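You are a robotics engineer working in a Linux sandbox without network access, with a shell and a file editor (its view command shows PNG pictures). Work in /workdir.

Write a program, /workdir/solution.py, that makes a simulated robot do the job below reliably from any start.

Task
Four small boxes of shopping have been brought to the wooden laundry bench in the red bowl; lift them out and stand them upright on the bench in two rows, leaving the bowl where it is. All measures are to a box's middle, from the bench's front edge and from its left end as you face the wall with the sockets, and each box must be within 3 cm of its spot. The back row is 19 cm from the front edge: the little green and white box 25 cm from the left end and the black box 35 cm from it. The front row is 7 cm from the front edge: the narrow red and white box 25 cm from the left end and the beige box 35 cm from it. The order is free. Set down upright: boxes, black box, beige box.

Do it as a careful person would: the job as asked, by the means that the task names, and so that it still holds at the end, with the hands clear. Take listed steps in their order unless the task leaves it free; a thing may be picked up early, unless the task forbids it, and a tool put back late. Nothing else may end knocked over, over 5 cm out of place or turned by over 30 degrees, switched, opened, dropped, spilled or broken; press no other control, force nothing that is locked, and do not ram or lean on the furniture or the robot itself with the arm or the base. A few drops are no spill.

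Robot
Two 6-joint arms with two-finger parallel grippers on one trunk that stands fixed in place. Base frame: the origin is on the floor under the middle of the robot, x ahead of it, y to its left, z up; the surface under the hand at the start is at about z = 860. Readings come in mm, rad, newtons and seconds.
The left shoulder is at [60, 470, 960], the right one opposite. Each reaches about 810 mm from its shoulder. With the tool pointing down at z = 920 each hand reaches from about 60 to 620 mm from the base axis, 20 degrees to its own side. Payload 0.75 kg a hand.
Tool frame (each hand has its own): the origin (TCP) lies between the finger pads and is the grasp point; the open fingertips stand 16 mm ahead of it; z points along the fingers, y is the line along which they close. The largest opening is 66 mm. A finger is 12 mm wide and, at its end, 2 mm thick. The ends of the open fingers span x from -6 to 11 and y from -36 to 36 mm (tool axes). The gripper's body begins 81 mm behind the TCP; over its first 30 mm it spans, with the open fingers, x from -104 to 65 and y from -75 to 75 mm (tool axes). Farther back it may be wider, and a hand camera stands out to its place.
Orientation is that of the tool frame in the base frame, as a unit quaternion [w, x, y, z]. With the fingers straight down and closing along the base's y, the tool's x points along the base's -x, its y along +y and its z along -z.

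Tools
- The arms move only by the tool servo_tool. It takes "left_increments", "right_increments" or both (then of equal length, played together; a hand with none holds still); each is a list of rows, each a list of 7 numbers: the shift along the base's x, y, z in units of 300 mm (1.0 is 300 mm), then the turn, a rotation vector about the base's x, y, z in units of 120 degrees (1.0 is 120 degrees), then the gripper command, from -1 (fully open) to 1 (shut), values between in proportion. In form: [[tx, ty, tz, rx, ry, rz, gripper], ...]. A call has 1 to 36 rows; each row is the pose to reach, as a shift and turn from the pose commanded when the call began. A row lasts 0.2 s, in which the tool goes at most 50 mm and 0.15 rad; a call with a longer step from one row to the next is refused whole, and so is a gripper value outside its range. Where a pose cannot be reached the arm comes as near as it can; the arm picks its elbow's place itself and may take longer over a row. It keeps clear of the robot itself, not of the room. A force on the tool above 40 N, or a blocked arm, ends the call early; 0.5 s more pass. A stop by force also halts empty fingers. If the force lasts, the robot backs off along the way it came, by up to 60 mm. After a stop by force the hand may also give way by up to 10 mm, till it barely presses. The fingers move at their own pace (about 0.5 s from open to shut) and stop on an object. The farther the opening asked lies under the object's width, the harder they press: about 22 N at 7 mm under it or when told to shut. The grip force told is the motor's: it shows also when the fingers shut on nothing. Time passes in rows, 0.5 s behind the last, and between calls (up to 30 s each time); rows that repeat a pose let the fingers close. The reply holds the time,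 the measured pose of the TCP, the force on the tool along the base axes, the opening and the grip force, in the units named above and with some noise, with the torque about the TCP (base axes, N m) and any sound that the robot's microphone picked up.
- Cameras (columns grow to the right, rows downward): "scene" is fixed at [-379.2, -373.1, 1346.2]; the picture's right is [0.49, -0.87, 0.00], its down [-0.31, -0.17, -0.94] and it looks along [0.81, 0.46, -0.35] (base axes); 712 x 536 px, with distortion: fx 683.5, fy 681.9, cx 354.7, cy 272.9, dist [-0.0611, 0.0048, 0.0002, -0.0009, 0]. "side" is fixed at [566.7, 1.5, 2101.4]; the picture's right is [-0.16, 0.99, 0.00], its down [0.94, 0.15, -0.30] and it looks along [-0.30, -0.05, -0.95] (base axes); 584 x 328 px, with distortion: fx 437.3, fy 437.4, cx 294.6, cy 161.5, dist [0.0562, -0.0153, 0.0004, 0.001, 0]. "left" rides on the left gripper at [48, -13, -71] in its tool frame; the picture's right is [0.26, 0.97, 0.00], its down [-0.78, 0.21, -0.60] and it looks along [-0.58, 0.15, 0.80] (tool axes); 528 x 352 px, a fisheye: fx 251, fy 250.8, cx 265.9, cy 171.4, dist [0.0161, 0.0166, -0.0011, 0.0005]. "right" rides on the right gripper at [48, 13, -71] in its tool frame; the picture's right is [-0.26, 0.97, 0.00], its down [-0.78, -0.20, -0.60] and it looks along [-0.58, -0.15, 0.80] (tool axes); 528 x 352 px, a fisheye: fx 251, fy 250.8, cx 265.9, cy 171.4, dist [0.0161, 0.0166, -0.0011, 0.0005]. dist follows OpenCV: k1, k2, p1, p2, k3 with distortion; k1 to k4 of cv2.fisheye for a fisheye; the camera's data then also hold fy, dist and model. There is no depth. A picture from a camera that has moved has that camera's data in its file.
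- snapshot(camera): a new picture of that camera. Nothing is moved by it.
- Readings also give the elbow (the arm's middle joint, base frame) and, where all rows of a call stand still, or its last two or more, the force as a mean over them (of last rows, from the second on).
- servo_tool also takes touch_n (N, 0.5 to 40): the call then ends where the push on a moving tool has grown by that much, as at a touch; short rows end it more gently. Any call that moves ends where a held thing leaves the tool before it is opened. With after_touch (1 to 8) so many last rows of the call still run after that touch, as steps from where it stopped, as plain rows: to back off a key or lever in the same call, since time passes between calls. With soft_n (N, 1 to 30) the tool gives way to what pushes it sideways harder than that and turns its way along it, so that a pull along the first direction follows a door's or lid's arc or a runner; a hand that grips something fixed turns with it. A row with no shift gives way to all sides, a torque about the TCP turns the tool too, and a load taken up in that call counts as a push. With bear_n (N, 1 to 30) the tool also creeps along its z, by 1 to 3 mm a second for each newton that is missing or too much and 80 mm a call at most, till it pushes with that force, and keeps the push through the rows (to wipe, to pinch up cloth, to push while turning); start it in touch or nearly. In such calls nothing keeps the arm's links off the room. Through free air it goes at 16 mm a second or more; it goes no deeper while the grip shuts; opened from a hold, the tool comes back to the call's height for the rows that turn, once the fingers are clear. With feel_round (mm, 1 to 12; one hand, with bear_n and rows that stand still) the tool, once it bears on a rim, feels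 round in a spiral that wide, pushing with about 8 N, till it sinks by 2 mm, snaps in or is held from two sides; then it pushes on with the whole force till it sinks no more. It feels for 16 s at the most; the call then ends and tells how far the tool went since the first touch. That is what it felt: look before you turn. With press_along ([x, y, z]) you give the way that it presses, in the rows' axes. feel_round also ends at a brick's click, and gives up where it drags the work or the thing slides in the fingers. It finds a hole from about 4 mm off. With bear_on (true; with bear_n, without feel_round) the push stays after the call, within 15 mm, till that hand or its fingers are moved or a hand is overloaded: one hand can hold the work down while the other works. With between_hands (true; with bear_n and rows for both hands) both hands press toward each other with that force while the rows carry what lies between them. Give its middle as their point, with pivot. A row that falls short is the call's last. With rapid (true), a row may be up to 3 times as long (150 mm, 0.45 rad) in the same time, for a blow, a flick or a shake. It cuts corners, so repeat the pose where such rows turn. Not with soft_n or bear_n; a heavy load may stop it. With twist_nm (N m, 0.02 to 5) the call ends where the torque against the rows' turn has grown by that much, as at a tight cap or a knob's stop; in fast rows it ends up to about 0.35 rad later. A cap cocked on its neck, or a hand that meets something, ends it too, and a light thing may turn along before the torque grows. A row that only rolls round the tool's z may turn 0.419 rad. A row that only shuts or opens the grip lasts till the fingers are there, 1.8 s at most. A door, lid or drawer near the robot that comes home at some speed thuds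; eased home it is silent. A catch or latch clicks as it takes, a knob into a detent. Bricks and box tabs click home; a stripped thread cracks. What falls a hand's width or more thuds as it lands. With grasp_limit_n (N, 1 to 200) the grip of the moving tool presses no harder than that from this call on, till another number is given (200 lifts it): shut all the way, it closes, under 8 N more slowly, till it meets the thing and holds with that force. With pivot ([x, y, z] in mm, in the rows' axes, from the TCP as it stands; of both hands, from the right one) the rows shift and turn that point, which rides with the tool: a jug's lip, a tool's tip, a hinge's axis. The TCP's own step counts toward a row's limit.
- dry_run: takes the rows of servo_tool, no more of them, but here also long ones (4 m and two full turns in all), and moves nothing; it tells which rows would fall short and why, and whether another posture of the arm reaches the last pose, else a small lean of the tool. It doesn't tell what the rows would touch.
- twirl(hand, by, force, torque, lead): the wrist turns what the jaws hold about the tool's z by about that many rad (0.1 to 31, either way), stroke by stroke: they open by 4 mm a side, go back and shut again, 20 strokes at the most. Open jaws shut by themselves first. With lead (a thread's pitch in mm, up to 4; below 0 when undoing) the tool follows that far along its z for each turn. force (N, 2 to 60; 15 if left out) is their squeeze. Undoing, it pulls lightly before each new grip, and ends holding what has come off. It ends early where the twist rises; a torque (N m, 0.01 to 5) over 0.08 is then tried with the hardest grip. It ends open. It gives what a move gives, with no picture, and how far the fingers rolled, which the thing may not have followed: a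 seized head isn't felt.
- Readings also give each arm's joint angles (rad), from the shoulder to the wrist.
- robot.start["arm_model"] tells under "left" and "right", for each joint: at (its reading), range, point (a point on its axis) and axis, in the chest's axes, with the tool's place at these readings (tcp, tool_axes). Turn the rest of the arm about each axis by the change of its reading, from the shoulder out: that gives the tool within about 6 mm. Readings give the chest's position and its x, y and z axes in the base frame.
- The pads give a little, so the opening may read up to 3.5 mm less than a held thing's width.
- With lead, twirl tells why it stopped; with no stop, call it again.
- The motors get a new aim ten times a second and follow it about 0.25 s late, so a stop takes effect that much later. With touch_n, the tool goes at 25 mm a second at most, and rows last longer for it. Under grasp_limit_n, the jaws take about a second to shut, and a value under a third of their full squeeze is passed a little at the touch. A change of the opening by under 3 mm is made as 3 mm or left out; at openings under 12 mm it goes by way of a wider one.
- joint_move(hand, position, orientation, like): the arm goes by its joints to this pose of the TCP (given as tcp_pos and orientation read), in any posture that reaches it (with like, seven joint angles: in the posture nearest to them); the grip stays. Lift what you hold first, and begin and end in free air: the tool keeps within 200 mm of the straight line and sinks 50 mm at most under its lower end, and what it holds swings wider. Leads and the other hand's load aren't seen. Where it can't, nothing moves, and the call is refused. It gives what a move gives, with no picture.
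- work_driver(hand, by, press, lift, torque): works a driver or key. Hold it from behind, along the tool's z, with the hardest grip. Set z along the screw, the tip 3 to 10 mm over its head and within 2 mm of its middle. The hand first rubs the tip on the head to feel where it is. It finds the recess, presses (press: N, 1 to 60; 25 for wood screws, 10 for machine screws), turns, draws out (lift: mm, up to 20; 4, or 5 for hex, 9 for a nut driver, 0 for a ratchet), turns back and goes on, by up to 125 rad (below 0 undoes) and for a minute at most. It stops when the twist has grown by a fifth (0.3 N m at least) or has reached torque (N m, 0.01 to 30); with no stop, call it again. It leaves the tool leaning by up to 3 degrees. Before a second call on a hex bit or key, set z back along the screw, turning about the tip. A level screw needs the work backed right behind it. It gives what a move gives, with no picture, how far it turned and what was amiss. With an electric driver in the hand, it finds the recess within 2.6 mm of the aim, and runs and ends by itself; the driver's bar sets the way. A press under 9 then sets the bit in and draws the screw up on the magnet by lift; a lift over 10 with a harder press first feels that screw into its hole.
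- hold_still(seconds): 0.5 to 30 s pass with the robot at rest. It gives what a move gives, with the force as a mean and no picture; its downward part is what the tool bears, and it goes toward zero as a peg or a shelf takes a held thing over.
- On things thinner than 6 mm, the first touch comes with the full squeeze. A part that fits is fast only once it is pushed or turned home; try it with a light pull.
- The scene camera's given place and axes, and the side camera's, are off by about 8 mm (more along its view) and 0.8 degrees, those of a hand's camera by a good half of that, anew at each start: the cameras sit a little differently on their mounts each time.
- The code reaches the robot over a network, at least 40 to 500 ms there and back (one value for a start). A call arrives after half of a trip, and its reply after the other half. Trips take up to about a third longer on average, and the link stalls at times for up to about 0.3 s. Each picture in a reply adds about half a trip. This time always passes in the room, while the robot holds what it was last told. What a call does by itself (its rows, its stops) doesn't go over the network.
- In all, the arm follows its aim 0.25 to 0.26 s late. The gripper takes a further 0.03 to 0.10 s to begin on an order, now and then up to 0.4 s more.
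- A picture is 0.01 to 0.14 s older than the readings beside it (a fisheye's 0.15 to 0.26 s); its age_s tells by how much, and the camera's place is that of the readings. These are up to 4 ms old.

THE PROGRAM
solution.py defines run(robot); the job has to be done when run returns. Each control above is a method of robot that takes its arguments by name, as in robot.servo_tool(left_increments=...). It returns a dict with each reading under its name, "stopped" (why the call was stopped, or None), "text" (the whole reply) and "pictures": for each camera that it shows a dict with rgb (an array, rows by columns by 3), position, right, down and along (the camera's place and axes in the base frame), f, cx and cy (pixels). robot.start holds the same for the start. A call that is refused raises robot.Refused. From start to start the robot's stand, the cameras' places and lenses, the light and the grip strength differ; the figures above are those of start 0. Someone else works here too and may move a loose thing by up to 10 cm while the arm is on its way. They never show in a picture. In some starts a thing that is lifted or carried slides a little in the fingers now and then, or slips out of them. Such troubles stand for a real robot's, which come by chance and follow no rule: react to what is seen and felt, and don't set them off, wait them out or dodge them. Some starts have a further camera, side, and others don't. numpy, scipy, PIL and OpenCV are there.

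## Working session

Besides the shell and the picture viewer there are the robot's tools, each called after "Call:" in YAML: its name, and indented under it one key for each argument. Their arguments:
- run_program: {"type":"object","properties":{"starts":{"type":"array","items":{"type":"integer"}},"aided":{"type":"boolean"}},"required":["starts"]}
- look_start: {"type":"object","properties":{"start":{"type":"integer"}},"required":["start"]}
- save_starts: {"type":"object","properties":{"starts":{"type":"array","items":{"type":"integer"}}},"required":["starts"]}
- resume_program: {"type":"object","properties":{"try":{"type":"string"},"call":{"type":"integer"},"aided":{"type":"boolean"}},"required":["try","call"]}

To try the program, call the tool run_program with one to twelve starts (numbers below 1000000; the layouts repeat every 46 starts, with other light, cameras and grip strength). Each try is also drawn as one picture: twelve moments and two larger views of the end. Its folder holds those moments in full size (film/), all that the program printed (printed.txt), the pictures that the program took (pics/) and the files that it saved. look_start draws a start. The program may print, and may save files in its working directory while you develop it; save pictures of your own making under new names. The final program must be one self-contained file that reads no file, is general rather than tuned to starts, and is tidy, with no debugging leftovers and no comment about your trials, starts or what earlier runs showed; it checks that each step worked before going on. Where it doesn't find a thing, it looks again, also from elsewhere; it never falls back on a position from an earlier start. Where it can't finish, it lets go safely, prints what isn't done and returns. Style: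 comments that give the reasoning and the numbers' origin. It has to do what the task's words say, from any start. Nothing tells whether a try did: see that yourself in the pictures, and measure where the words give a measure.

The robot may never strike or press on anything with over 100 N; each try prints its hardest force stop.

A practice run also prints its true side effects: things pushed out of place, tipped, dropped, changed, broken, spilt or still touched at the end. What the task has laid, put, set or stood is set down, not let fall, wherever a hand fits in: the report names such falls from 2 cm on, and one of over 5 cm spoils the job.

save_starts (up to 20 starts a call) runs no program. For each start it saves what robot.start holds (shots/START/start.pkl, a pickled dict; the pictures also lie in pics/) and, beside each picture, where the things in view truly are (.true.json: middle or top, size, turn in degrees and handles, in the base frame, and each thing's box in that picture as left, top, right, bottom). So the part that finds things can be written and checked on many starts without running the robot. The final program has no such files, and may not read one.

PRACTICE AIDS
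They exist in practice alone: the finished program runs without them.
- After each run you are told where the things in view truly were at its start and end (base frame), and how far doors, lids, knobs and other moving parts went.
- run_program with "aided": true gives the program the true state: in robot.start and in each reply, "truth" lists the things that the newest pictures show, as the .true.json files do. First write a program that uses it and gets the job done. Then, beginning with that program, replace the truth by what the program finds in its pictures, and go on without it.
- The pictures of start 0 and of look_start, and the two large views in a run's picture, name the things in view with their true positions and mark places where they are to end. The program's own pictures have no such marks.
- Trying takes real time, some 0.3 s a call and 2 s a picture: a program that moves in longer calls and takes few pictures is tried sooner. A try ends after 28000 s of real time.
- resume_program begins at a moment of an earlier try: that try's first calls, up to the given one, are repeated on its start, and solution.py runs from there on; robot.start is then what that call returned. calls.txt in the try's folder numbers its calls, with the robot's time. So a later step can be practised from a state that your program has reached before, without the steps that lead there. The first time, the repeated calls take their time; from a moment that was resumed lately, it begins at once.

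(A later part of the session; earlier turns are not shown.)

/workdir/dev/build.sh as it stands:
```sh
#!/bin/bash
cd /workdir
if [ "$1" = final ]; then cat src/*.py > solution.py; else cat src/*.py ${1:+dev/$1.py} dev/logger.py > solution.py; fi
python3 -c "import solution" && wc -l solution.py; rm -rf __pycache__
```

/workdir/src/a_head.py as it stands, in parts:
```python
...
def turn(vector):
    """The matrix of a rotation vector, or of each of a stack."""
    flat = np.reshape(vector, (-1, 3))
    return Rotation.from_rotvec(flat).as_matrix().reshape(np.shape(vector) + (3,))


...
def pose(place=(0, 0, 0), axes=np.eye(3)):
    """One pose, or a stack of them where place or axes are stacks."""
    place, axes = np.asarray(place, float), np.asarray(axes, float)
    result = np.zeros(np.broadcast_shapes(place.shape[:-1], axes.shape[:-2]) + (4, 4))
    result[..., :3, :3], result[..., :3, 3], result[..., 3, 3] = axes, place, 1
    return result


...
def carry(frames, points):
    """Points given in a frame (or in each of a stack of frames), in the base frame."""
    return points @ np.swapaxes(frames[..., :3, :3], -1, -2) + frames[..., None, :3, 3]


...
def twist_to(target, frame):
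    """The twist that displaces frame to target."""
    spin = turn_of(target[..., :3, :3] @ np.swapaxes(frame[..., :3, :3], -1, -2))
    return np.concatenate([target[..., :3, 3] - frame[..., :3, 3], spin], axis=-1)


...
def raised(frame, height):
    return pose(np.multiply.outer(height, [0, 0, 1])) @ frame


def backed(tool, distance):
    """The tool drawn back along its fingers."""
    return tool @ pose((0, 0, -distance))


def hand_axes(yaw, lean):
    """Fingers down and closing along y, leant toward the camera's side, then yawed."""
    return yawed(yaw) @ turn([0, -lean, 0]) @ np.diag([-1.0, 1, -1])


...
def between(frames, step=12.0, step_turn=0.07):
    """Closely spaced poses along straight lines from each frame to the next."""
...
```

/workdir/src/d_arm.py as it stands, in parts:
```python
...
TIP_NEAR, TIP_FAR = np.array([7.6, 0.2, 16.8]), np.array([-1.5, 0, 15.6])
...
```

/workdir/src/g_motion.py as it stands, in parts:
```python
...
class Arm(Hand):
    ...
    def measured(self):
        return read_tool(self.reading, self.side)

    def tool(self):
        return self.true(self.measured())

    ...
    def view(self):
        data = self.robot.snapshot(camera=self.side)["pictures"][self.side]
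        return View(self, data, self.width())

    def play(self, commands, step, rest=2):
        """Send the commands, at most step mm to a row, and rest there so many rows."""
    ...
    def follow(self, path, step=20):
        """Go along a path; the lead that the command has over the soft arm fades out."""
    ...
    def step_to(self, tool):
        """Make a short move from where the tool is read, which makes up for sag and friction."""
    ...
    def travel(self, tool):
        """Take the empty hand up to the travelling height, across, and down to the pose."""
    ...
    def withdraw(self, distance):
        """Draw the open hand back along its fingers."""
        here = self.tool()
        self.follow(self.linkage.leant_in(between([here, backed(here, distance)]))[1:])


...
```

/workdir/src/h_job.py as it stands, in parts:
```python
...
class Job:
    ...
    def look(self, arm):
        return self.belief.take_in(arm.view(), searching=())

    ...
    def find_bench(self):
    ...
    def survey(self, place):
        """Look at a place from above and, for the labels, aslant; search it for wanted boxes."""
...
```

```bash
cd /workdir; cat src/f_belief.py src/g_motion.py
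```

```text
# ---------------------------------------------------------------- knowing where things are

# The spreads of an arm's errors.  Its pose is reckoned from the motors, so the true one
# differs by an offset in each joint (largest at the wrist), by the place of the arm's
# foot, by the seat of the hand, and by a part that changes with posture and load.
ARM_SPREAD = np.r_[np.radians([0.7, 1.5, 2, 3, 3, 3]), [3.5] * 3, [2] * 3, [0.018] * 3,
                   [1.5] * 3, [0.011] * 3]
PASSING = slice(15, 21)
MOVED = 130.0                        # someone may move a thing by up to 10 cm
PLANAR = np.eye(6)[[0, 1, 5]]        # the twists of a thing that stays on its support


class Hand:
    """Where an arm's tool and camera truly are, given where they are read."""

    def __init__(self, side, start):
        self.side, self.linkage = side, Linkage(side, start)
        self.errors = np.zeros(len(ARM_SPREAD))
        self.looked_from = read_tool(start, side)
        picture = Picture(start["pictures"][side])
        self.read_mount = inverse(self.looked_from) @ picture.read_pose
        # The camera sits some millimetres off its given place; its view of the fingers tells how.
        fingers = finger_outline(start[side + "_width"])
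        fit = Fit(3, Overlay(picture, fingers, 1, lambda u: inverse(self.read_mount) @ pose(4 * u)))
        self.mount = inverse(fit.frame) if fit.quality > 0.5 else self.read_mount

    def error_twists(self, read):
        """The tool's twist for a unit of each error, one to a column."""
        in_hand = np.kron(np.eye(2), read[:3, :3])
        return np.hstack([self.linkage.joint_twists(read), np.eye(6, 3), in_hand, in_hand])

    def riding_twists(self, read, frame):
        """The same for a frame that rides with the tool."""
        twists = self.error_twists(read)
        twists[:3] += np.cross(twists[3:].T, frame[:3, 3] - read[:3, 3]).T
        return twists

    def true(self, read):
        return displaced(read, self.error_twists(read) @ self.errors)

    def read(self, true):
        """The reading at which the tool is truly at the given pose."""
        read = true
        for _ in range(2):
            read = displaced(true, -self.error_twists(read) @ self.errors)
        return read


def read_tool(reading, side):
    w, x, y, z = reading[side + "_orientation"]
    return pose(reading[side + "_tcp_pos"], Rotation.from_quat([x, y, z, w]).as_matrix())


def distinct(frames, count, gap):
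    """The first so many frames that lie over gap from each earlier one."""
    for _ in range(count):
        if len(frames):
            yield frames[0]
            frames = frames[apart(frames, frames[0], 30) > gap]


class View:
    """A picture, with the hand that took it and the best guess at its camera's true pose."""

    def __init__(self, hand, data, opening):
        self.hand, self.picture = hand, Picture(data)
        self.read = self.picture.read_pose @ inverse(hand.read_mount)
        mask_fingers(self.picture, inverse(hand.mount), opening)
        self.update()

    def update(self):
        self.camera = self.hand.true(self.read) @ self.hand.mount
        self.eye, self.to_camera = self.camera[:3, 3], inverse(self.camera)

    def outline(self, world, thing, frames):
        """The thing's outline, and which points of it show when it is at each frame."""
        outline = thing.outline(carry(inverse(frames), self.eye[None]).reshape(-1, 3).mean(axis=0))
        shown = outline.facing(self.to_camera @ frames)
        return outline, shown * world.in_sight(self.eye, carry(frames, outline.points), thing)

    def label_contrast(self, world, box):
        """About 1 where the label shows the box's z to point to its top, -1 if to its foot."""
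        level, hue = BANDS[box.name]
        across, height = grid(np.linspace(-0.3, 0.3, 7), (level, -level)).T
        contrast = 0.0
        for x, y in ((1, 0), (-1, 0), (0, 1), (0, -1)):
            points = carry(box.frame, np.c_[x / 2 + y * across, y / 2 + x * across, height] * box.size)
            sight = self.eye - points.mean(axis=0)
            if sight @ box.frame[:3, :2] @ [x, y] > 0.25 * np.linalg.norm(sight):
                pixels = self.picture.project(carry(self.to_camera, points))
                shows = sample(self.picture.free, pixels) * world.in_sight(self.eye, points, box)
                band, mirrored = (sample(self.picture.log, pixels) @ hue).reshape(-1, 2).T
                contrast += np.mean((band - mirrored) * shows.reshape(-1, 2).min(axis=1))
        return contrast


def likeliest(world, views, thing, guesses):
    """The few distinct guesses that have the thing's colour and lie best on edges."""
    patch, colours = thing.colours(guesses[0])
    if thing.frame is not None:
        guesses = guesses[apart(guesses, thing.frame) < MOVED]
    likeness = [view.picture.likeness(carry(view.to_camera @ guesses, patch), colours) for view in views]
    guesses = guesses[np.max(likeness, axis=0) > 0.7]
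    merit = np.zeros(len(guesses))
    for view, first in itertools.product(views, range(0, len(guesses), 1000)):
        some = guesses[first:first + 1000]
        outline, shown = view.outline(world, thing, some)
        merit[first:first + 1000] += support(view.picture, outline, view.to_camera @ some, shown, 4)
    return distinct(guesses[np.argsort(-merit)], 4, 18)


class Belief:
    """A Kalman filter over the arms' errors and the place and yaw of each thing."""

    def __init__(self, world, hands):
        self.world, self.hands = world, hands
        ends = np.cumsum([0] + [len(ARM_SPREAD)] * len(hands) + [3] * len(world.things))
        self.slots = {owner: np.arange(a, b)
                      for owner, a, b in zip([*hands, *world.things], ends, ends[1:])}
        self.cover = np.eye(ends[-1])
        for hand in hands:
            # The errors turn the tool by degrees, yet shift it by only some 5 mm.
            cover, shift = np.diag(ARM_SPREAD ** 2), hand.error_twists(hand.looked_from)[:3]
            gain = cover @ shift.T @ inverse(shift @ cover @ shift.T + 7 ** 2 * np.eye(3))
            self.cover[np.ix_(self.slots[hand], self.slots[hand])] = cover - gain @ shift @ cover

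    def tied(self, thing, frame, hand, read, spread):
        """The covariance once the thing is known only from this hand, to so many mm."""
        cover, its, own = self.cover.copy(), self.slots[thing], self.slots[hand]
        link = PLANAR @ hand.riding_twists(read, frame)
        cover[its] = link @ cover[own]
        cover[:, its] = cover[:, own] @ link.T
        cover[its, its] += np.square([spread, spread, spread / 50])
        return cover

    def put(self, box, frame, hand, read):
        """The hand has left or found the box at this frame, give or take a few mm."""
        box.frame, box.doubted, self.cover = frame, False, self.tied(box, frame, hand, read, 4)

    def age(self, view):
        """The passing part of an arm's error is forgotten over a move of some 150 mm."""
        hand, slot = view.hand, self.slots[view.hand][PASSING]
        kept = np.exp(-(apart(view.read, hand.looked_from, 200) + 10) / 150)
        hand.errors[PASSING] *= kept
        self.cover[slot] *= kept
        self.cover[:, slot] *= kept
        self.cover[slot, slot] += (1 - kept ** 2) * ARM_SPREAD[PASSING] ** 2
        hand.looked_from = view.read

    def take_in(self, view, searching):
        """Learn from a view, and search it for any wanted things; returns what it shows plainly."""
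        self.age(view)
        view.update()
        seen = []
        for thing in self.world.things:
            sighting = None
            if thing in searching and thing.wanted():
                sighting = self.search(view, thing)
            elif not thing.wanted():
                sighting = Sighting(self, view, thing, thing.frame, self.cover)
                thing.doubted = sighting.refuted()
            if sighting and sighting.good():
                self.adopt(sighting)
                view.update()
                seen += [thing] * sighting.plain()
        return seen

    def search(self, view, thing):
        """The best sighting of the thing anywhere, if there is a sure one."""
        sightings = [Sighting(self, view, thing, guess, self.tied(thing, guess, view.hand, view.read, 8))
                     for guess in likeliest(self.world, [view], thing, thing.guesses(self.world))]
        return max((sighting for sighting in sightings if sighting.sure()),
                   key=lambda sighting: sighting.fit.merit(), default=None)

    def recover(self, views, box):
        """Find a box that may have fallen over.  That takes views from several sides."""
        best, least = None, 18           # what chance edges gather stays under this merit
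        for attitude in (*UPRIGHT, *LYING[:2]):
            # Left free to lean on something, an outline also fits print better: that counts less.
            for guess, (spread, worth) in itertools.product(
                    likeliest(self.world, views, box, box.guesses(self.world, attitude)),
                    (((5, 5, 0, 0, 0, 0.12), 1), ((6, 6, 5, 0.15, 0.15, 0.12), 0.7))):
                fit = Fit(6, *(Overlay(view.picture, *view.outline(self.world, box, guess),
                                       lambda u, eye=view.to_camera: eye @ displaced(guess, u * spread))
                               for view in views))
                if fit.quality > 0.5 and worth * fit.merit(0.35) > least:
                    best, least = displaced(guess, fit.deviations * spread), worth * fit.merit(0.35)
        if best is not None:
            self.put(box, best, views[-1].hand, views[-1].read)
            # Only a plain label shows that a box stands on its head.
            if sum(view.label_contrast(self.world, box) for view in views) < -0.6 * best[2, 2]:
                box.frame = best @ pose(axes=HEADLONG[0])

    def adopt(self, sighting):
        sighting.thing.frame, sighting.thing.doubted = sighting.guess, False
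        change = sighting.ways @ sighting.fit.deviations
        self.cover = sighting.cover - sighting.ways @ (np.eye(6) - sighting.fit.cover) @ sighting.ways.T
        for hand in self.hands:
            hand.errors += change[self.slots[hand]]
        for thing in self.world.things:
            if thing.frame is not None:
                thing.frame = displaced(thing.frame, change[self.slots[thing]] @ PLANAR)


class Sighting:
    """A thing's outline fitted to a view, starting from a guess at its frame."""

    def __init__(self, belief, view, thing, guess, cover):
        self.thing, self.guess, self.cover = thing, guess, cover
        hand, own, its = view.hand, belief.slots[view.hand], belief.slots[thing]
        twists = hand.error_twists(view.read)
        # How each unknown moves the thing in the camera's eye; from that, the six
        # independent ways in which the belief may be off and have it show here.
        effect = np.zeros((6, len(cover)))
        effect[:, own], effect[:, its] = -hand.riding_twists(view.read, guess), PLANAR.T
        self.ways = cover @ effect.T @ inverse(np.linalg.cholesky(effect @ cover @ effect.T)).T

        def frames_at(deviations):
            change = deviations @ self.ways.T
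            tools = displaced(view.read, (hand.errors + change[..., own]) @ twists.T)
            return inverse(tools @ hand.mount) @ displaced(guess, change[..., its] @ PLANAR)

        self.fit = Fit(6, Overlay(view.picture, *view.outline(belief.world, thing, guess), frames_at))
        patch, colours = thing.colours(guess)
        self.likeness = view.picture.likeness(carry(self.fit.frame, patch), colours)
        # A top that is seen nearly edge-on shows only gloss, or what lies behind it.
        sight = view.eye - carry(guess, patch).mean(axis=0)
        if sight[2] < 0.25 * np.linalg.norm(sight):
            self.likeness = 0.5

    # A true outline mostly gathers a quality of 0.6 to 0.85, a false one 0.5 at most.

    def good(self):
        """Enough to learn from, where the thing is expected."""
        least = 0.45 if self.likeness > 0.3 else 0.6         # gloss may hide the colour
        return (self.fit.points >= 10 and self.fit.quality > least
                and np.linalg.norm(self.fit.deviations) < 5.5)

    def plain(self):
        """Enough to confirm that the thing stands where it is expected."""
        return bool(self.good() and self.fit.points >= 16 and self.fit.quality > 0.5)

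    def sure(self):
        """Enough to find the thing where it was not expected."""
        return self.good() and self.fit.points >= 20 and self.fit.quality > 0.56 and self.likeness > 0.75

    def refuted(self):
        """The thing ought to show, and does not."""
        return self.fit.points >= self.thing.telling and self.fit.quality < 0.33


def seen_in_hand(picture, mount, box, held, down):
    """A held box's frame in the tool's, from a picture; down is in the tool's frame too."""
    to_camera = inverse(mount)

    def fitted(guess):
        # Between the pads it is free only along x and z, and about y.
        spread = np.array([3, 0.7, 4, 0.015, 0.06, 0.015])
        return Fit(6, Overlay(picture, box.edges, box.edges.facing(to_camera @ guess),
                              lambda u: to_camera @ displaced(np.eye(4), u * spread) @ guess))

    best, par = fitted(held), 0.45       # so near the camera, chance edges are strong as well
    if best.quality < 0.62:
        # It may have swung and sunk to anywhere that leaves some of it between the pads:
        # the best of a coarse grid of such poses are each tried again on a fine one.
        guesses = held[None]
        for shifts, swings, blur in ((range(-44, 45, 4), range(-54, 55, 6), 5),
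                                     ((-2, 0, 2), (-3, 0, 3), 2)):
            steps = grid(shifts, [0], shifts, [0], np.radians(swings), [0])
            guesses = displaced(guesses[:300, None], steps).reshape(-1, 4, 4)
            tips = carry(inverse(guesses), np.array([[3, 0, 13.0]]))[:, 0]
            guesses = guesses[(rounded_distance(tips, box.size / 2) < 5)
                              & ((guesses - held)[:, :3, 3] @ down > -5)]
            frames = to_camera @ guesses
            merit = support(picture, box.edges, frames, box.edges.facing(frames), blur, par)
            guesses = guesses[np.argsort(-merit)]
        rival = max(map(fitted, distinct(guesses, 5, 10)), key=lambda fit: fit.merit(par))
        if rival.merit(par) > max(best.merit(par), 0) + 3:
            best = rival
    return mount @ best.frame if best.points >= 12 and best.quality > par else held


# ---------------------------------------------------------------- moving

GRIP_N = 12              # holds these light boxes with a wide margin, and dents no carton


class Stopped(Exception):
    """A step did not go as it should; the argument says how."""


class Blocked(Stopped):
    """The robot stopped a move for the force that it read."""


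class Arm(Hand):
    """Moves one arm; its methods take true poses of the tool."""

    def __init__(self, robot, side):
        super().__init__(side, robot.start)
        self.robot, self.reading = robot, robot.start
        self.command = self.measured()
        self.opening = OPEN

    def measured(self):
        return read_tool(self.reading, self.side)

    def tool(self):
        return self.true(self.measured())

    def width(self):
        return self.reading[self.side + "_width"]

    def view(self):
        data = self.robot.snapshot(camera=self.side)["pictures"][self.side]
        return View(self, data, self.width())

    def play(self, commands, step, rest=2):
        """Send the commands, at most step mm to a row, and rest there so many rows."""
        # The straighter the arm, the larger the force that its friction and haste read as.
        slack = self.linkage.reach - np.linalg.norm(self.linkage.stretch(np.array(commands)), axis=1)
        rows = between([self.command, *commands], min(step, 15 + slack.min() / 4), 0.12)[1:]
        rows = np.concatenate([rows, np.repeat(rows[-1:], rest, axis=0)])
        for part in np.array_split(rows, len(rows) // 36 + 1):
            # The servo's units are 300 mm and 120 degrees; its gripper runs from 1 (shut) to -1.
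            twists = twist_to(part, self.command) / np.repeat([300, np.radians(120)], 3)
            increments = np.c_[twists, np.full(len(part), 1 - 2 * self.opening / OPEN)]
            self.reading = self.robot.servo_tool(
                **{self.side + "_increments": increments.tolist()}, grasp_limit_n=GRIP_N)
            self.command = part[-1]
            if self.reading["stopped"] or "out of reach" in self.reading["text"]:
                # After either, the robot counts the next rows from where the tool has got to.
                self.command = self.measured()
                if "left the tool" in (self.reading["stopped"] or ""):
                    raise Stopped(f"a box slipped out of the {self.side} hand")
                if self.reading["stopped"]:
                    raise Blocked(f"the {self.side} arm was {self.reading['stopped']}")
                return

    def follow(self, path, step=20):
        """Go along a path; the lead that the command has over the soft arm fades out."""
        for tries_left in (2, 1, 0):
            lead = twist_to(self.command, self.measured())
            fading = np.maximum(1 - np.arange(1, len(path) + 1)[:, None] / min(len(path), 5), 0)
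            reads = displaced(np.array([self.read(tool) for tool in path]), fading * lead)
            try:
                return self.play(self.linkage.leant_in(reads, spare=5), step)
            except Blocked:
                # Friction alone can read as the 40 N that stop a move: try the rest slowly.
                if not tries_left:
                    raise
                path, step = path[np.argmin(apart(path, self.tool(), 100)):], 7

    def step_to(self, tool):
        """Make a short move from where the tool is read, which makes up for sag and friction."""
        miss = twist_to(self.read(tool), self.measured())
        command = displaced(self.command, miss)
        # Sag and friction take up to 25 mm and 4 degrees; a longer lead would press on something.
        lead = twist_to(command, self.read(tool))
        for part, most in ((lead[:3], 32), (lead[3:], 0.11)):
            part *= min(1, most / np.linalg.norm(part))
        self.play([self.linkage.leant_in(displaced(self.read(tool), lead), spare=5)], 10)

    def grip(self, opening):
        """Open or shut the fingers; under a force limit they take about a second."""
        self.opening = opening
        self.play([self.command], 10, rest=6)

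    def travel(self, tool):
        """Take the empty hand up to the travelling height, across, and down to the pose."""
        for _ in range(2):
            here = self.tool()
            ends = [raised(end, max(TRAVEL_Z - end[2, 3], 0)) for end in (here, tool)]
            path = self.linkage.leant_in(between([here, *ends, tool], 30, 0.11))
            if not self.linkage.reaches(path[1:]).all():
                # The short way round would take the wrist past a stop: go by its middle.
                middle = (ends[0][:3, 3] + ends[1][:3, 3]) / 2
                dx, dy, _ = middle - self.linkage.shoulder
                ends.insert(1, pose(middle, hand_axes(np.arctan2(dy, dx), 0.2)))
                path = self.linkage.leant_in(between([here, *ends, tool], 30, 0.11))
            self.follow(path[1:], 40)
            if apart(self.tool(), tool) < 30:
                return
        raise Stopped(f"the {self.side} hand did not get to where it was sent")

    def withdraw(self, distance):
        """Draw the open hand back along its fingers."""
        here = self.tool()
        self.follow(self.linkage.leant_in(between([here, backed(here, distance)]))[1:])


def viewpoint(target, distance, yaw, slant):
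    """The tool's pose from which its camera sees target at this slant from the vertical."""
    # The camera rides at (48, -71) in the tool's x and z.  A sight line 18 degrees off the
    # fingers' direction passes midway between their tips and the picture's upper edge.
    off = np.radians(18)
    axes = hand_axes(np.radians(yaw), np.radians(slant) - off)
    sight = np.array([-np.sin(off), 0, np.cos(off)])
    return pose(np.asarray(target) - axes @ (np.array([48, 0, -71]) + distance * sight), axes)
```

```bash
cd /workdir; cat src/h_job.py; cat dev/exp2.py; cat dev/logger.py; ls runs | tail -30
```

```text
# ---------------------------------------------------------------- doing the job

ON_SPOT = 13.0           # of the 30 mm allowed, the rest is left for errors of measurement
NEAR = 52.0              # backed off this far, the fingertips are still clear of a box's top


class Job:
    def __init__(self, robot):
        self.world = World()
        self.left, self.right = self.arms = [Arm(robot, side) for side in ("left", "right")]
        self.belief = Belief(self.world, self.arms)

    # ---- looking

    def look(self, arm):
        return self.belief.take_in(arm.view(), searching=())

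    def view_of(self, arm, target, distance, yaw, slant=0):
        """A view of a place from as near that slant as the arm manages; None if from none."""
        for tried in sorted((4, 12, 20, 30, 40), key=lambda other: abs(other - slant)):
            tool = viewpoint(target, distance, yaw, tried)
            if arm.linkage.reaches(tool[None])[0] and self.has_room(arm, tool):
                self.make_way_for(arm)
                arm.travel(tool)
                return arm.view()
        return None

    def look_at(self, arm, target, distance, yaw, searching=()):
        """Look at a place from steeply above; returns what is seen."""
        view = self.view_of(arm, target, distance, yaw)
        return self.belief.take_in(view, searching) if view else []

    def has_room(self, arm, tool):
        if self.world.bowl.wanted() or self.world.bench.wanted():
            # The way down is known to be free only over the bare end of the bench.
            return tool[2, 3] > RIM_Z + 40 or arm is self.left
        return arm.linkage.room(self.world, tool[None], arm.opening)[0] > AMPLE_ROOM

    def make_way_for(self, arm):
        """The other hand waits high up before its own shoulder, clear of the work."""
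        other = self.left if arm is self.right else self.right
        x, y, _ = other.linkage.shoulder
        rest = pose((x + 250, 0.9 * y, TRAVEL_Z + 40), hand_axes(0, 0.1))
        if apart(other.tool(), rest) > 50:
            other.travel(rest)

    def find_bench(self):
        bench = self.world.bench
        for y, yaw in itertools.product((260, 380, 140, 500), (0, -50)):
            if bench not in self.look_at(self.left, (290, y, BENCH_Z), 340, yaw, [bench]):
                continue
            # From other heights and sides a tilt of the hand can be told from a shift.
            inside = carry(bench.frame, np.array([[75.0, -75, 0]]))[0]
            if sum(bench in self.look_at(self.left, inside, distance, turned)
                   for distance, turned in ((200, -75), (200, 30), (320, -40))) >= 2:
                return
            bench.frame = None
        raise Stopped("the bench's corner was not found")

    def find_bowl(self):
        bowl = self.world.bowl
        for y, yaw in itertools.product((-200, -340, -60), (0, 50)):
            if bowl not in self.look_at(self.right, (350, y, RIM_Z - 50), 290, yaw, [bowl]):
                continue
            middle = bowl.frame[:3, 3] + [0, 0, 100]
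            if sum(bowl in self.look_at(self.right, middle, distance, turned, self.world.boxes)
                   for distance, turned in ((280, 0), (250, 50), (250, 90))) >= 2:
                return
            for thing in (bowl, *self.world.boxes):
                thing.frame = None
        raise Stopped("the bowl was not found")

    def survey(self, place):
        """Look at a place from above and, for the labels, aslant; search it for wanted boxes."""
        arm, inward = (self.left, -1) if place[1] > 0 else (self.right, 1)
        views = []
        for yaw, slant in ((-30, 30), (20, 4), (80, 30), (50, 20), (-5, 20), (110, 12)):
            if len(views) < 3 and (view := self.view_of(arm, place, 260, inward * yaw, slant)):
                self.belief.take_in(view, searching=())
                views.append(view)
        for box in self.world.boxes:
            if box.wanted() and len(views) > 1:
                self.belief.recover(views, box)

    def find_boxes(self):
        """Look for the boxes that are wanted: where they last were, then everywhere."""
        for box in self.world.known_boxes():
            if box.doubted:
                self.survey(box.frame[:3, 3])
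            if box.doubted:
                box.frame = None
        rows = carry(self.world.bench.frame, grid([130], (-300, -420, -150), [40]))
        for place in (self.world.bowl.frame[:3, 3] + [0, 0, 60], *rows):
            if any(box.wanted() for box in self.world.boxes):
                self.survey(place)

    # ---- handling

    def left_over(self):
        """The boxes that are not known to have been stood on their spots."""
        return [box for box in self.world.boxes
                if box.wanted() or not (box.set_down and box.upright())
                or apart(box.frame, self.world.spots(box)[0]) > ON_SPOT]

    def check_way(self, arm, box, transfer, must_see):
        """Look on the way to a box, and stop if it or what is round it has been moved."""
        if box not in self.look(arm) and must_see:
            box.doubted = True
        for thing in self.world.things:
            if thing.doubted and thing.frame is not None:
                raise Stopped(f"{thing} is not where it was")
        if whole_room(self.world, box, transfer) < LEAST_ROOM - 3:
            raise Stopped(f"there is too little room at {box}")

    def reach_for(self, arm, box, transfer):
        """Bring the open fingers round the box, looking again at each stage."""
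        arm.opening = transfer.opening
        arm.travel(way_out(arm.linkage, box.frame @ transfer.grip)[-1])
        self.check_way(arm, box, transfer, must_see=False)
        hover = arm.linkage.leant_in(backed(box.frame @ transfer.grip, BACK_OFF))
        arm.follow(between([arm.tool(), hover])[1:])
        self.check_way(arm, box, transfer, must_see=True)
        for distance in (64, NEAR):
            arm.step_to(backed(box.frame @ transfer.grip, distance))
        for _ in range(5):
            self.check_way(arm, box, transfer, must_see=True)
            aim = backed(box.frame @ transfer.grip, NEAR)
            miss = twist_to(arm.tool(), aim).reshape(2, 3) @ aim[:3, :3]
            # The narrowest play is 8 mm a side; a twist about the fingers uses it up too.
            if abs(miss[0, 1]) + 15 * abs(miss[1, 2]) < 3.5 and abs(miss[0, 0]) < 7:
                break
            arm.step_to(aim)
        else:
            raise Stopped(f"the fingers did not line up with {box}")
        for distance in (36, 18, 0, 0):
            if apart(arm.tool(), box.frame @ transfer.grip) > 6:
                arm.step_to(backed(box.frame @ transfer.grip, distance))
        self.look(arm)
        if box.doubted or apart(arm.tool(), box.frame @ transfer.grip) > 12:
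            raise Stopped(f"the fingers did not get round {box}")

    def pinch(self, arm, box):
        """Shut the fingers on the box; returns its frame in the tool's."""
        held = inverse(arm.tool()) @ box.frame
        box.doubted, box.set_down = True, False      # till it is seen to stand again
        arm.grip(0)
        # The pads centre the box between them and square it to their faces.
        held = squared(held, [0, 1, 0])
        held[1, 3] = 0
        self.check_hold(arm, box, held)
        return held

    def check_hold(self, arm, box, held):
        # The pads give a little, so the opening reads up to 3.5 mm under the box's width.
        if not -6 < arm.width() - np.abs(held[1, :3]) @ box.size < 4:
            raise Stopped(f"{box} is not in the fingers")

    def look_at_load(self, arm, box, held):
        """The box's frame in the tool's, as it is now: it may have slid or swung."""
        self.check_hold(arm, box, held)
        return seen_in_hand(arm.view().picture, arm.mount, box, held, -arm.tool()[2, :3])

    def carry_to(self, arm, box, held, place):
        """Lift the box and take it to just over the place; returns how it is held, and the place."""
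        for leg in range(5):
            path, _ = way_across(self.world, arm.linkage, box, inverse(held), arm.tool() @ held, place)
            if path is None:
                raise Blocked(f"there is no way on with {box}")
            # The first leg ends at the top of the lift, the others 28 mm over the place.
            heights = (path @ held)[:, 2, 3]
            high = np.flatnonzero(heights > min(heights.max() - 3, place[2, 3] + 28))
            arm.follow(path[1:(high[-1] if leg else np.argmax(heights > heights.max() - 3)) + 1])
            before, held = held, self.look_at_load(arm, box, held)
            frame = arm.tool() @ held
            rest = self.world.settled(box, frame)
            if apart(held, before) > 16 and apart(frame, rest, 50) < 12:
                return held, rest        # it has slid down till it rests: grip it anew
            if not leg and rounded_distance(inverse(held)[:3, 3], box.size / 2) > 0:
                place = box.frame        # it hangs by the fingertips: put it back
            if apart(held, before, 70) > 16:
                place = plan_landing(self.world, arm.linkage, box, inverse(held), frame, place)
            elif leg:
                break
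        return held, place

    def set_down(self, arm, box, held, place):
        """Set the held box down at the place, let go and draw back."""
        over, fallen = (arm.tool() @ held)[2, 3] - place[2, 3], not box.upright()
        # The last step goes a little too deep, so that the box is not let fall.
        for height in (22, 12, 4, -3, -3, -3):
            with contextlib.suppress(Blocked):       # by the bench, or by friction alone
                arm.step_to(raised(place, min(height, max(over, 4))) @ inverse(held))
            frame = arm.tool() @ held
            if height < 0 and frame[2, 3] - place[2, 3] < 5:
                break
        self.check_hold(arm, box, held)
        arm.grip(min(OPEN, arm.width() + 28))
        box.set_down = True
        self.belief.put(box, self.world.settled(box, frame), arm, arm.measured())
        arm.withdraw(BACK_OFF)
        # A box that had fallen is looked over once more, to be sure of its top end.
        box.doubted = box not in self.look(arm) or fallen

    def deliver(self, arm, box, held, goal):
        """Set the held box down at its goal; failing that where it came from, or right below."""
        for place in (goal, box.frame):
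            try:
                held, place = self.carry_to(arm, box, held, place)
                break
            except Blocked as reason:
                print(f"Turning back with {box}: {reason}.")
                held = self.look_at_load(arm, box, held)
                place = self.world.settled(box, arm.tool() @ held)
        self.set_down(arm, box, held, place)

    def move(self, box, transfer):
        arm = self.left if transfer.linkage is self.left.linkage else self.right
        # The bench's place gets surer with every look, and the box's goal goes with it.
        goal = inverse(self.world.bench.frame) @ transfer.place
        self.make_way_for(arm)
        try:
            self.reach_for(arm, box, transfer)
            held = self.pinch(arm, box)
            self.deliver(arm, box, held, self.world.bench.frame @ goal)
        except Stopped as reason:
            print(f"Trying again: {reason}.")
            if arm.opening == 0:
                # What has slipped out lies somewhere under the hand.
                box.frame = self.world.settled(box, pose(arm.tool()[:3, 3], box.frame[:3, :3]))
            arm.grip(transfer.opening)
            if self.world.room(arm.tool()[None, :3, 3])[0] < 45:
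                arm.withdraw(BACK_OFF)

    def check_rows(self):
        """See each box, together with the bench's edges, from two sides or more."""
        middle = carry(self.world.bench.frame, np.array([[130.0, -290, 70]]))[0]
        seen = []
        for yaw in (-90, -30, 20):
            if not set(self.world.boxes) <= set(seen) or yaw < 0:
                seen += self.look_at(self.left, middle, 280, yaw)
        for box in self.world.boxes:
            box.doubted |= box not in seen

    def work(self):
        self.find_bench()
        second_looks = 2
        # Four boxes take up to eight transfers; twice as many again allow for mishaps.
        for _ in range(24):
            if self.world.bowl.wanted():
                self.find_bowl()
            self.find_boxes()
            waiting = [box for box in self.left_over() if not box.wanted()]
            if not self.left_over():
                self.check_rows()
                if not self.left_over():
                    return
            elif move := next_move(self.world, [arm.linkage for arm in self.arms], waiting):
                self.move(*move)
            elif second_looks:
                second_looks -= 1
                for box in waiting:
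                    box.doubted = True
            else:
                raise Stopped("what is left was not found, or has no safe grip")
        raise Stopped("too many tries")


def run(robot):
    job = Job(robot)
    try:
        job.work()
    except (Stopped, robot.Refused) as reason:
        print(f"Not done ({reason}). Not on its spot: {', '.join(map(str, job.left_over()))}.")
    else:
        print("All four boxes stand on their spots.")


# ---- development: pinch a flat box across an edge
NAMES={'black':'black dye box','red':'laces box','green':'floss box','beige':'plasters box'}
def setup(robot,name):
    st=robot.start; print([k for k in st])
    st.setdefault('pictures',{})
    for s in ('left','right'): r=robot.snapshot(camera=s); st['pictures'][s]=r['pictures'][s]
    tr={t['name']:t for t in robot.snapshot(camera='scene')['truth']}
    job=Job(robot); w=job.world; job.find_bench()
    w.bowl.frame=pose((360,tr['washing up bowl']['centre'][1],860))
    B={b.name:b for b in w.boxes}; box=B[name]; w.boxes=[box]
    job.survey(np.array(tr[NAMES[name]]['centre'])); print(box.frame.round(2))
    return job,box
def tell(robot,arm,tag,name):
    r=robot.snapshot(camera='scene'); t={t['name']:t for t in r['truth']}.get(NAMES[name],{})
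    print(tag,t.get('centre'),'yaw',t.get('yaw'),'tilt',t.get('tilt'),t.get('foot_top_z'),'w',arm.width(),'gf',arm.reading[arm.side+'_grasp_force'],'tool',arm.tool()[:3,3].round())
def run(robot):
    name='beige'; job,box=setup(robot,name); arm=job.left
    def geometry():
        F=box.frame; u=F[:3,1]*np.sign(F[0,1]); h=box.size[0]; up=np.array([0,0,1.])
        edge=F[:3,3]-u*35+up*h/2
        a=h-10; th=np.radians(45)
        P1=edge-up*a; P2=edge+u*a*np.tan(np.pi/2-th)**-1
        y=(P2-P1)/np.linalg.norm(P2-P1); z=u*y[2]-up*(y@u)
        best=None
        for s in (1,-1):
            T=pose((P1+P2)/2-16*z,np.c_[np.cross(s*y,z),s*y,z])@pose((-3,0,0))
            if arm.linkage.reaches(T[None])[0] and best is None: best=T
        return best,np.linalg.norm(P2-P1),F[:3,3]+u*35-up*h/2,np.cross(up,u)
    T,wd,pivot,axis=geometry(); arm.opening=wd+12
    arm.travel(raised(backed(T,75),40)); arm.follow(between([arm.tool(),backed(T,60)])[1:])
    for dist in (45,30,30,15,15,0,0):
        print(dist,[t.name for t in job.look(arm)]); T,wd,pivot,axis=geometry(); arm.step_to(backed(T,dist))
    job.look(arm); print('miss',twist_to(arm.tool(),T).round(2)); tell(robot,arm,'before',name)
    arm.grip(0); tell(robot,arm,'shut',name); arm.view()
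    T0=arm.tool()
    for deg in (5,10,20,30,40,50,60,70,80):
        R=pose(pivot)@pose(axes=turn(axis*np.radians(deg)))@pose(-pivot)
        arm.step_to(R@T0); tell(robot,arm,deg,name)
        if arm.width()<5: break
    arm.view()


# ---- development logging
import pickle as _pickle, traceback as _tb, sys as _sys
_LOG=[]
def NOTE(tag,**k): _LOG.append(('note',tag,k))
def _slim(r):
    r=dict(r); r['pictures']={c:{**{k:v for k,v in p.items() if k!='rgb'},'png':cv2.imencode('.png',p['rgb'])[1]} for c,p in r.get('pictures',{}).items()}
    return r
class _Rec:
    def __init__(s,robot): s._r=robot; s.start=robot.start; s.Refused=robot.Refused; _LOG.append(('start',{},_slim(robot.start)))
    def __getattr__(s,n):
        f=getattr(s._r,n)
        def g(**k):
            r=f(**k); _LOG.append((n,k,_slim(r))); return r
        return g
_SIGHT=[]
def _wrap(cls,name,before=None,after=None):
    f=getattr(cls,name)
    def g(*a,**k):
        who=_sys._getframe(1).f_code.co_name
        if before: before(who,*a,**k)
        r=f(*a,**k)
        if after: after(who,r,*a,**k)
        return r
    setattr(cls,name,g)
def _stack():
    f=_sys._getframe(2); o=[]
    while f:
        if f.f_code.co_name not in('g','<genexpr>','look','look_at','view_of','_stack'): o.append(f.f_code.co_name)
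        if f.f_code.co_name in('move','work'): break
        f=f.f_back
    return '<'.join(o[:2])
_wrap(Sighting,'__init__',after=lambda who,r,s,*a:_SIGHT.append((s.thing.name,int(s.fit.points),float(s.fit.quality),float(s.likeness),float(np.linalg.norm(s.fit.deviations)),who in('search','<listcomp>'),bool(s.good()))))
def _looked(who,r,job,view,*a,**k):
    arm=view.hand
    NOTE('look',where=_stack(),side=arm.side,seen=[t.name for t in r],sight=list(_SIGHT),frames={t.name:t.frame for t in job.world.things},doubted=[t.name for t in job.world.things if t.doubted and t.frame is not None],tool=arm.tool(),mount=arm.mount,camera=arm.true(arm.looked_from)@arm.mount,errors=arm.errors.copy()); _SIGHT.clear()
_wrap(Belief,'take_in',after=_looked)
_wrap(Belief,'recover',before=lambda who,B,views,box:NOTE('search',box=box.name,frames={t.name:t.frame for t in B.world.things},cameras=[v.camera for v in views],widths=[v.hand.width() for v in views],mount=views[0].hand.mount),after=lambda who,r,B,views,box:NOTE('recover',box=box.name,frame=None if box.wanted() else box.frame,votes=[] if box.wanted() else [v.label_contrast(B.world,box) for v in views]))
_wrap(Arm,'step_to',after=lambda who,r,arm,T:NOTE('step',where=who,side=arm.side,miss=twist_to(arm.tool(),T),local=(twist_to(arm.tool(),T).reshape(2,3)@T[:3,:3]).ravel(),lead=twist_to(arm.command,arm.measured())))
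_wrap(Job,'move',before=lambda who,job,box,tr:NOTE('transfer',box=box.name,side=tr.linkage.side,room=whole_room(job.world,box,tr),take=box.frame@tr.grip,put=tr.place@tr.grip))
_wrap(Job,'look_at_load',after=lambda who,r,job,arm,box,held,*a:NOTE('hand',box=box.name,side=arm.side,before=held,after=r,tool=arm.tool(),mount=arm.mount,width=arm.width()))
_wrap(Stopped,'__init__',after=lambda who,r,s,*a:NOTE('stopped',why=str(a),where=who))
_run=run
def run(robot):
    try: _run(_Rec(robot))
    except Exception: print(_tb.format_exc())
    finally: _pickle.dump(_LOG,open('log.pkl','wb'))
009_start40
009_start41
009_start42
009_start43
009_start44
010_start45
010_start46
010_start47
010_start48
011_start100
011_start101
011_start102
011_start103
011_start104
011_start105
012_start106
012_start107
012_start108
012_start109
012_start110
012_start111
012_start112
012_start113
012_start114
012_start115
012_start116
012_start117
013_start49
013_start51
014_start49
```

```bash
cd /workdir; cat > dev/exp3.py <<'EOF'


# ---- development: press on a flat box near an edge and drag it up
NAMES={'black':'black dye box','red':'laces box','green':'floss box','beige':'plasters box'}
def setup(robot,name):
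    st=robot.start
    st.setdefault('pictures',{})
    for s in ('left','right'): r=robot.snapshot(camera=s); st['pictures'][s]=r['pictures'][s]
    tr={t['name']:t for t in robot.snapshot(camera='scene')['truth']}
    job=Job(robot); w=job.world; job.find_bench()
    w.bowl.frame=pose((360,tr['washing up bowl']['centre'][1],860))
    B={b.name:b for b in w.boxes}; box=B[name]; w.boxes=[box]; w.things=[w.bowl,w.bench,box]
    job.survey(np.array(tr[NAMES[name]]['centre'])); print(box.frame.round(2))
    return job,box
def tell(robot,arm,tag,name):
    r=robot.snapshot(camera='scene'); t={t['name']:t for t in r['truth']}.get(NAMES[name],{})
    print(tag,t.get('centre'),'yaw',t.get('yaw'),'tilt',t.get('tilt'),t.get('foot_top_z'),'tip',carry(arm.tool(),TIP_NEAR[None])[0].round(1),'lead',twist_to(arm.command,arm.measured())[:3].round(1),'F',arm.reading[arm.side+'_wrist_force'])
def run(robot):
    name='beige'; job,box=setup(robot,name); arm=job.left; E=7; up=np.array([0,0,1.])
    def geometry():
        F=box.frame; u=-F[:3,1]*np.sign(F[0,1]); h=box.size[0]
        P=F[:3,3]+u*(35-E)+up*h/2
        axes=hand_axes(np.arctan2(-u[1],-u[0]),np.radians(30))
        return pose(P-axes@TIP_NEAR,axes),P,F[:3,3]+u*35-up*h/2,np.cross(up,u)
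    T,P,pivot,axis=geometry(); arm.opening=30
    arm.travel(raised(backed(T,75),40)); arm.follow(between([arm.tool(),backed(T,60)])[1:])
    for dist in (45,30,30,15,8,8):
        print(dist,[t.name for t in job.look(arm)]); T,P,pivot,axis=geometry(); arm.step_to(raised(T,dist))
    job.look(arm); T,P,pivot,axis=geometry(); print('miss',twist_to(arm.tool(),T).round(2),'P',P.round(1)); tell(robot,arm,'before',name)
    arm.step_to(raised(T,-2)); tell(robot,arm,'touch',name)
    arm.step_to(raised(T,-6)); tell(robot,arm,'press',name); arm.view()
    C0=arm.command
    for deg in (10,20,30,40,50,60,70,80,90):
        Q=pivot+turn(axis*np.radians(deg))@(P-pivot)
        arm.play([pose(Q-P)@C0],5); tell(robot,arm,deg,name)
    arm.view()
    arm.withdraw(70); tell(robot,arm,'end',name); arm.view()
EOF
dev/build.sh exp3
```

```text
1677 solution.py
```

Call:
resume_program:
  try: "013_start49"
  call: 73
  aided: true

```text
start 49: the program ran to its end; ended at 293 s after 60 calls; force stops 0; side effects: plasters box tipped; picture: runs/015_start49/film.png
truly, at the start (base frame, mm): laces box middle [315.0, -160.0, 924.0], turned -90.0 degrees; laundry bench top [441.0, -570.0, 860.0], turned -90.0 degrees; floss box middle [405.0, -160.0, 899.0], turned -90.0 degrees; black dye box middle [405.0, -250.0, 914.0], turned -90.0 degrees; plasters box middle [315.0, -250.0, 914.0], turned -90.0 degrees; washing up bowl middle [360.0, -250.0, 935.0], turned 0.0 degrees; comb middle [520.0, -30.0, 862.0], turned -90.0 degrees; folded glasses middle [570.0, 190.0, 881.0], turned -90.0 degrees; rechargeable battery middle [580.0, -480.0, 885.0], turned -90.0 degrees; toothbrush middle [620.0, -242.0, 869.0], turned -180.0 degrees; wristwatch middle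 [620.0, 20.0, 865.0], turned -90.0 degrees; laundry bench left top drawer middle [399.0, 25.0, 659.0], slid to 0.0 (shut 0.0, open 390.0); ultraviolet steriliser start button middle [707.0, -240.0, 900.0], slid to -0.0 (shut 0.0, open 3.0); ultrasonic cleaner start button middle [712.0, 100.0, 915.0], slid to -0.0 (shut 0.0, open 3.0)
truly, at the end (base frame, mm): laces box middle [315.0, -160.0, 924.0], turned -90.0 degrees; laundry bench top [441.0, -570.0, 860.0], turned -90.0 degrees; floss box middle [405.0, -160.0, 899.0], turned -90.0 degrees; black dye box middle [405.0, -250.0, 914.0], turned -90.0 degrees; plasters box middle [313.0, 164.0, 895.0], turned 2.0 degrees; washing up bowl middle [360.0, -250.0, 935.0], turned 0.0 degrees; folded glasses middle [570.0, 190.0, 881.0], turned -90.0 degrees; rechargeable battery middle [565.0, -440.0, 885.0], turned -90.0 degrees; comb middle [520.0, -30.0, 862.0], turned -90.0 degrees; laundry bench left top drawer middle [399.0, 25.0, 659.0], slid to 0.0 (shut 0.0, open 390.0); rechargeable battery middle [580.0, -480.0, 885.0], turned -90.0 degrees; handkerchief middle [554.0, -615.0, 861.0], its own corners [[469.0, -526.0, 862.0], [465.0, -689.0, 862.0], [629.0, -699.0, 861.0], [634.0, -534.0, 862.0]], 100% lying open; wristwatch middle [620.0, 20.0, 865.0], turned -90.0 degrees; sponge middle [642.0, 271.0, 876.0]; toothbrush middle [620.0, -242.0, 869.0], turned -180.0 degrees; electric toothbrush head middle [676.0, -675.0, 1065.0], turned to -0.0 degrees (shut 0.0, open 360.0)
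truly, parts that move: laundry bench left top drawer slides from 0 (shut) to 390 (open) mm: 0 at the start, 0 to 0 on the way, 0 at the end; ultraviolet steriliser start button slides from 0 (shut) to 3 (open) mm: -0 at the start, -0 to -0 on the way, -0 at the end; ultrasonic cleaner start button slides from 0 (shut) to 3 (open) mm: -0 at the start, -0 to -0 on the way, -0 at the end; bathroom door handle turns from 0 (shut) to 40 (open) degrees: -0 at the start, -0 to -0 on the way, -0 at the end; electric toothbrush head turns from 0 (shut) to 360 (open) degrees: -0 at the start, -0 to -0 on the way, -0 at the end; ultrasonic cleaner lid turns from 0 (shut) to 100 (open) degrees: -0 at the start, -0 to -0 on the way, -0 at the end
[[ 0.0000e+00 -1.0000e+00 -4.0000e-02  3.4128e+02]
 [-0.0000e+00 -4.0000e-02  1.0000e+00  1.6479e+02]
 [-1.0000e+00  0.0000e+00 -0.0000e+00  8.7500e+02]
 [ 0.0000e+00  0.0000e+00  0.0000e+00  1.0000e+00]]
45 ['beige']
30 ['beige']
30 ['beige']
15 ['beige']
8 ['beige']
8 ['beige']
miss [-0.81  0.33  5.47 -0.    0.   -0.  ] P [313.2 164.2 890. ]
before [347.0, 165.0, 875.0] yaw 1.0 tilt 90 [860.0, 890.0] tip [312.3 164.5 895.5] lead [ 1.6  0.6 -5. ] F [1.0, -5.5, 4.7]
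touch [347.0, 165.0, 875.0] yaw 1.0 tilt 90 [860.0, 890.0] tip [314.  163.9 890.4] lead [ 0.7  0.8 -7.5] F [0.2, -3.2, 6.0]
press [348.0, 165.0, 875.0] yaw 1.0 tilt 90 [860.0, 890.0] tip [314.6 163.7 889.7] lead [ -0.5   1.2 -13.3] F [-3.0, 2.2, 12.6]
10 [347.0, 165.0, 875.0] yaw 1.0 tilt 90 [860.0, 890.0] tip [314.4 163.6 890. ] lead [ -5.4   1.1 -12.8] F [4.8, -1.5, 8.4]
20 [345.0, 165.0, 879.0] yaw 1.0 tilt 90 [860.0, 899.0] tip [310.3 163.1 890.5] lead [ -6.4   1.6 -13.3] F [7.8, -9.5, 12.6]
30 [341.0, 164.0, 885.0] yaw 1.0 tilt 90 [860.0, 910.0] tip [304.8 162.8 890.6] lead [ -5.9   1.7 -14.4] F [5.1, -5.2, 13.4]
40 [334.0, 164.0, 891.0] yaw 1.0 tilt 90 [860.0, 922.0] tip [297.5 161.8 889.2] lead [ -3.4   2.4 -14.9] F [2.5, -4.0, 16.8]
50 [333.0, 163.0, 892.0] yaw 1.0 tilt 90 [860.0, 925.0] tip [295.8 161.3 889.1] lead [ -6.    2.8 -17.6] F [4.4, -7.5, 19.1]
60 [332.0, 163.0, 893.0] yaw 1.0 tilt 90 [860.0, 926.0] tip [286.4 161.6 882.8] lead [ -0.6   2.4 -14.7] F [-1.2, -2.8, 13.8]
70 [321.0, 164.0, 898.0] yaw 2.0 tilt 90 [860.0, 936.0] tip [281.8 163.7 871.7] lead [ 0.6  0.3 -7.7] F [0.3, -2.1, 6.6]
80 [313.0, 164.0, 895.0] yaw 2.0 tilt 90 [860.0, 930.0] tip [279.9 164.4 867.9] lead [ 0.1 -0.4 -8.4] F [1.1, -2.4, 6.6]
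90 [313.0, 164.0, 895.0] yaw 2.0 tilt 90 [860.0, 930.0] tip [278.3 164.2 862.1] lead [ 0.2 -0.3 -7.6] F [2.0, -1.8, 6.2]
end [313.0, 164.0, 895.0] yaw 2.0 tilt 90 [860.0, 930.0] tip [241.2 166.9 916.5] lead [ 1.4 -3.7  6. ] F [2.1, -2.4, -8.1]
```

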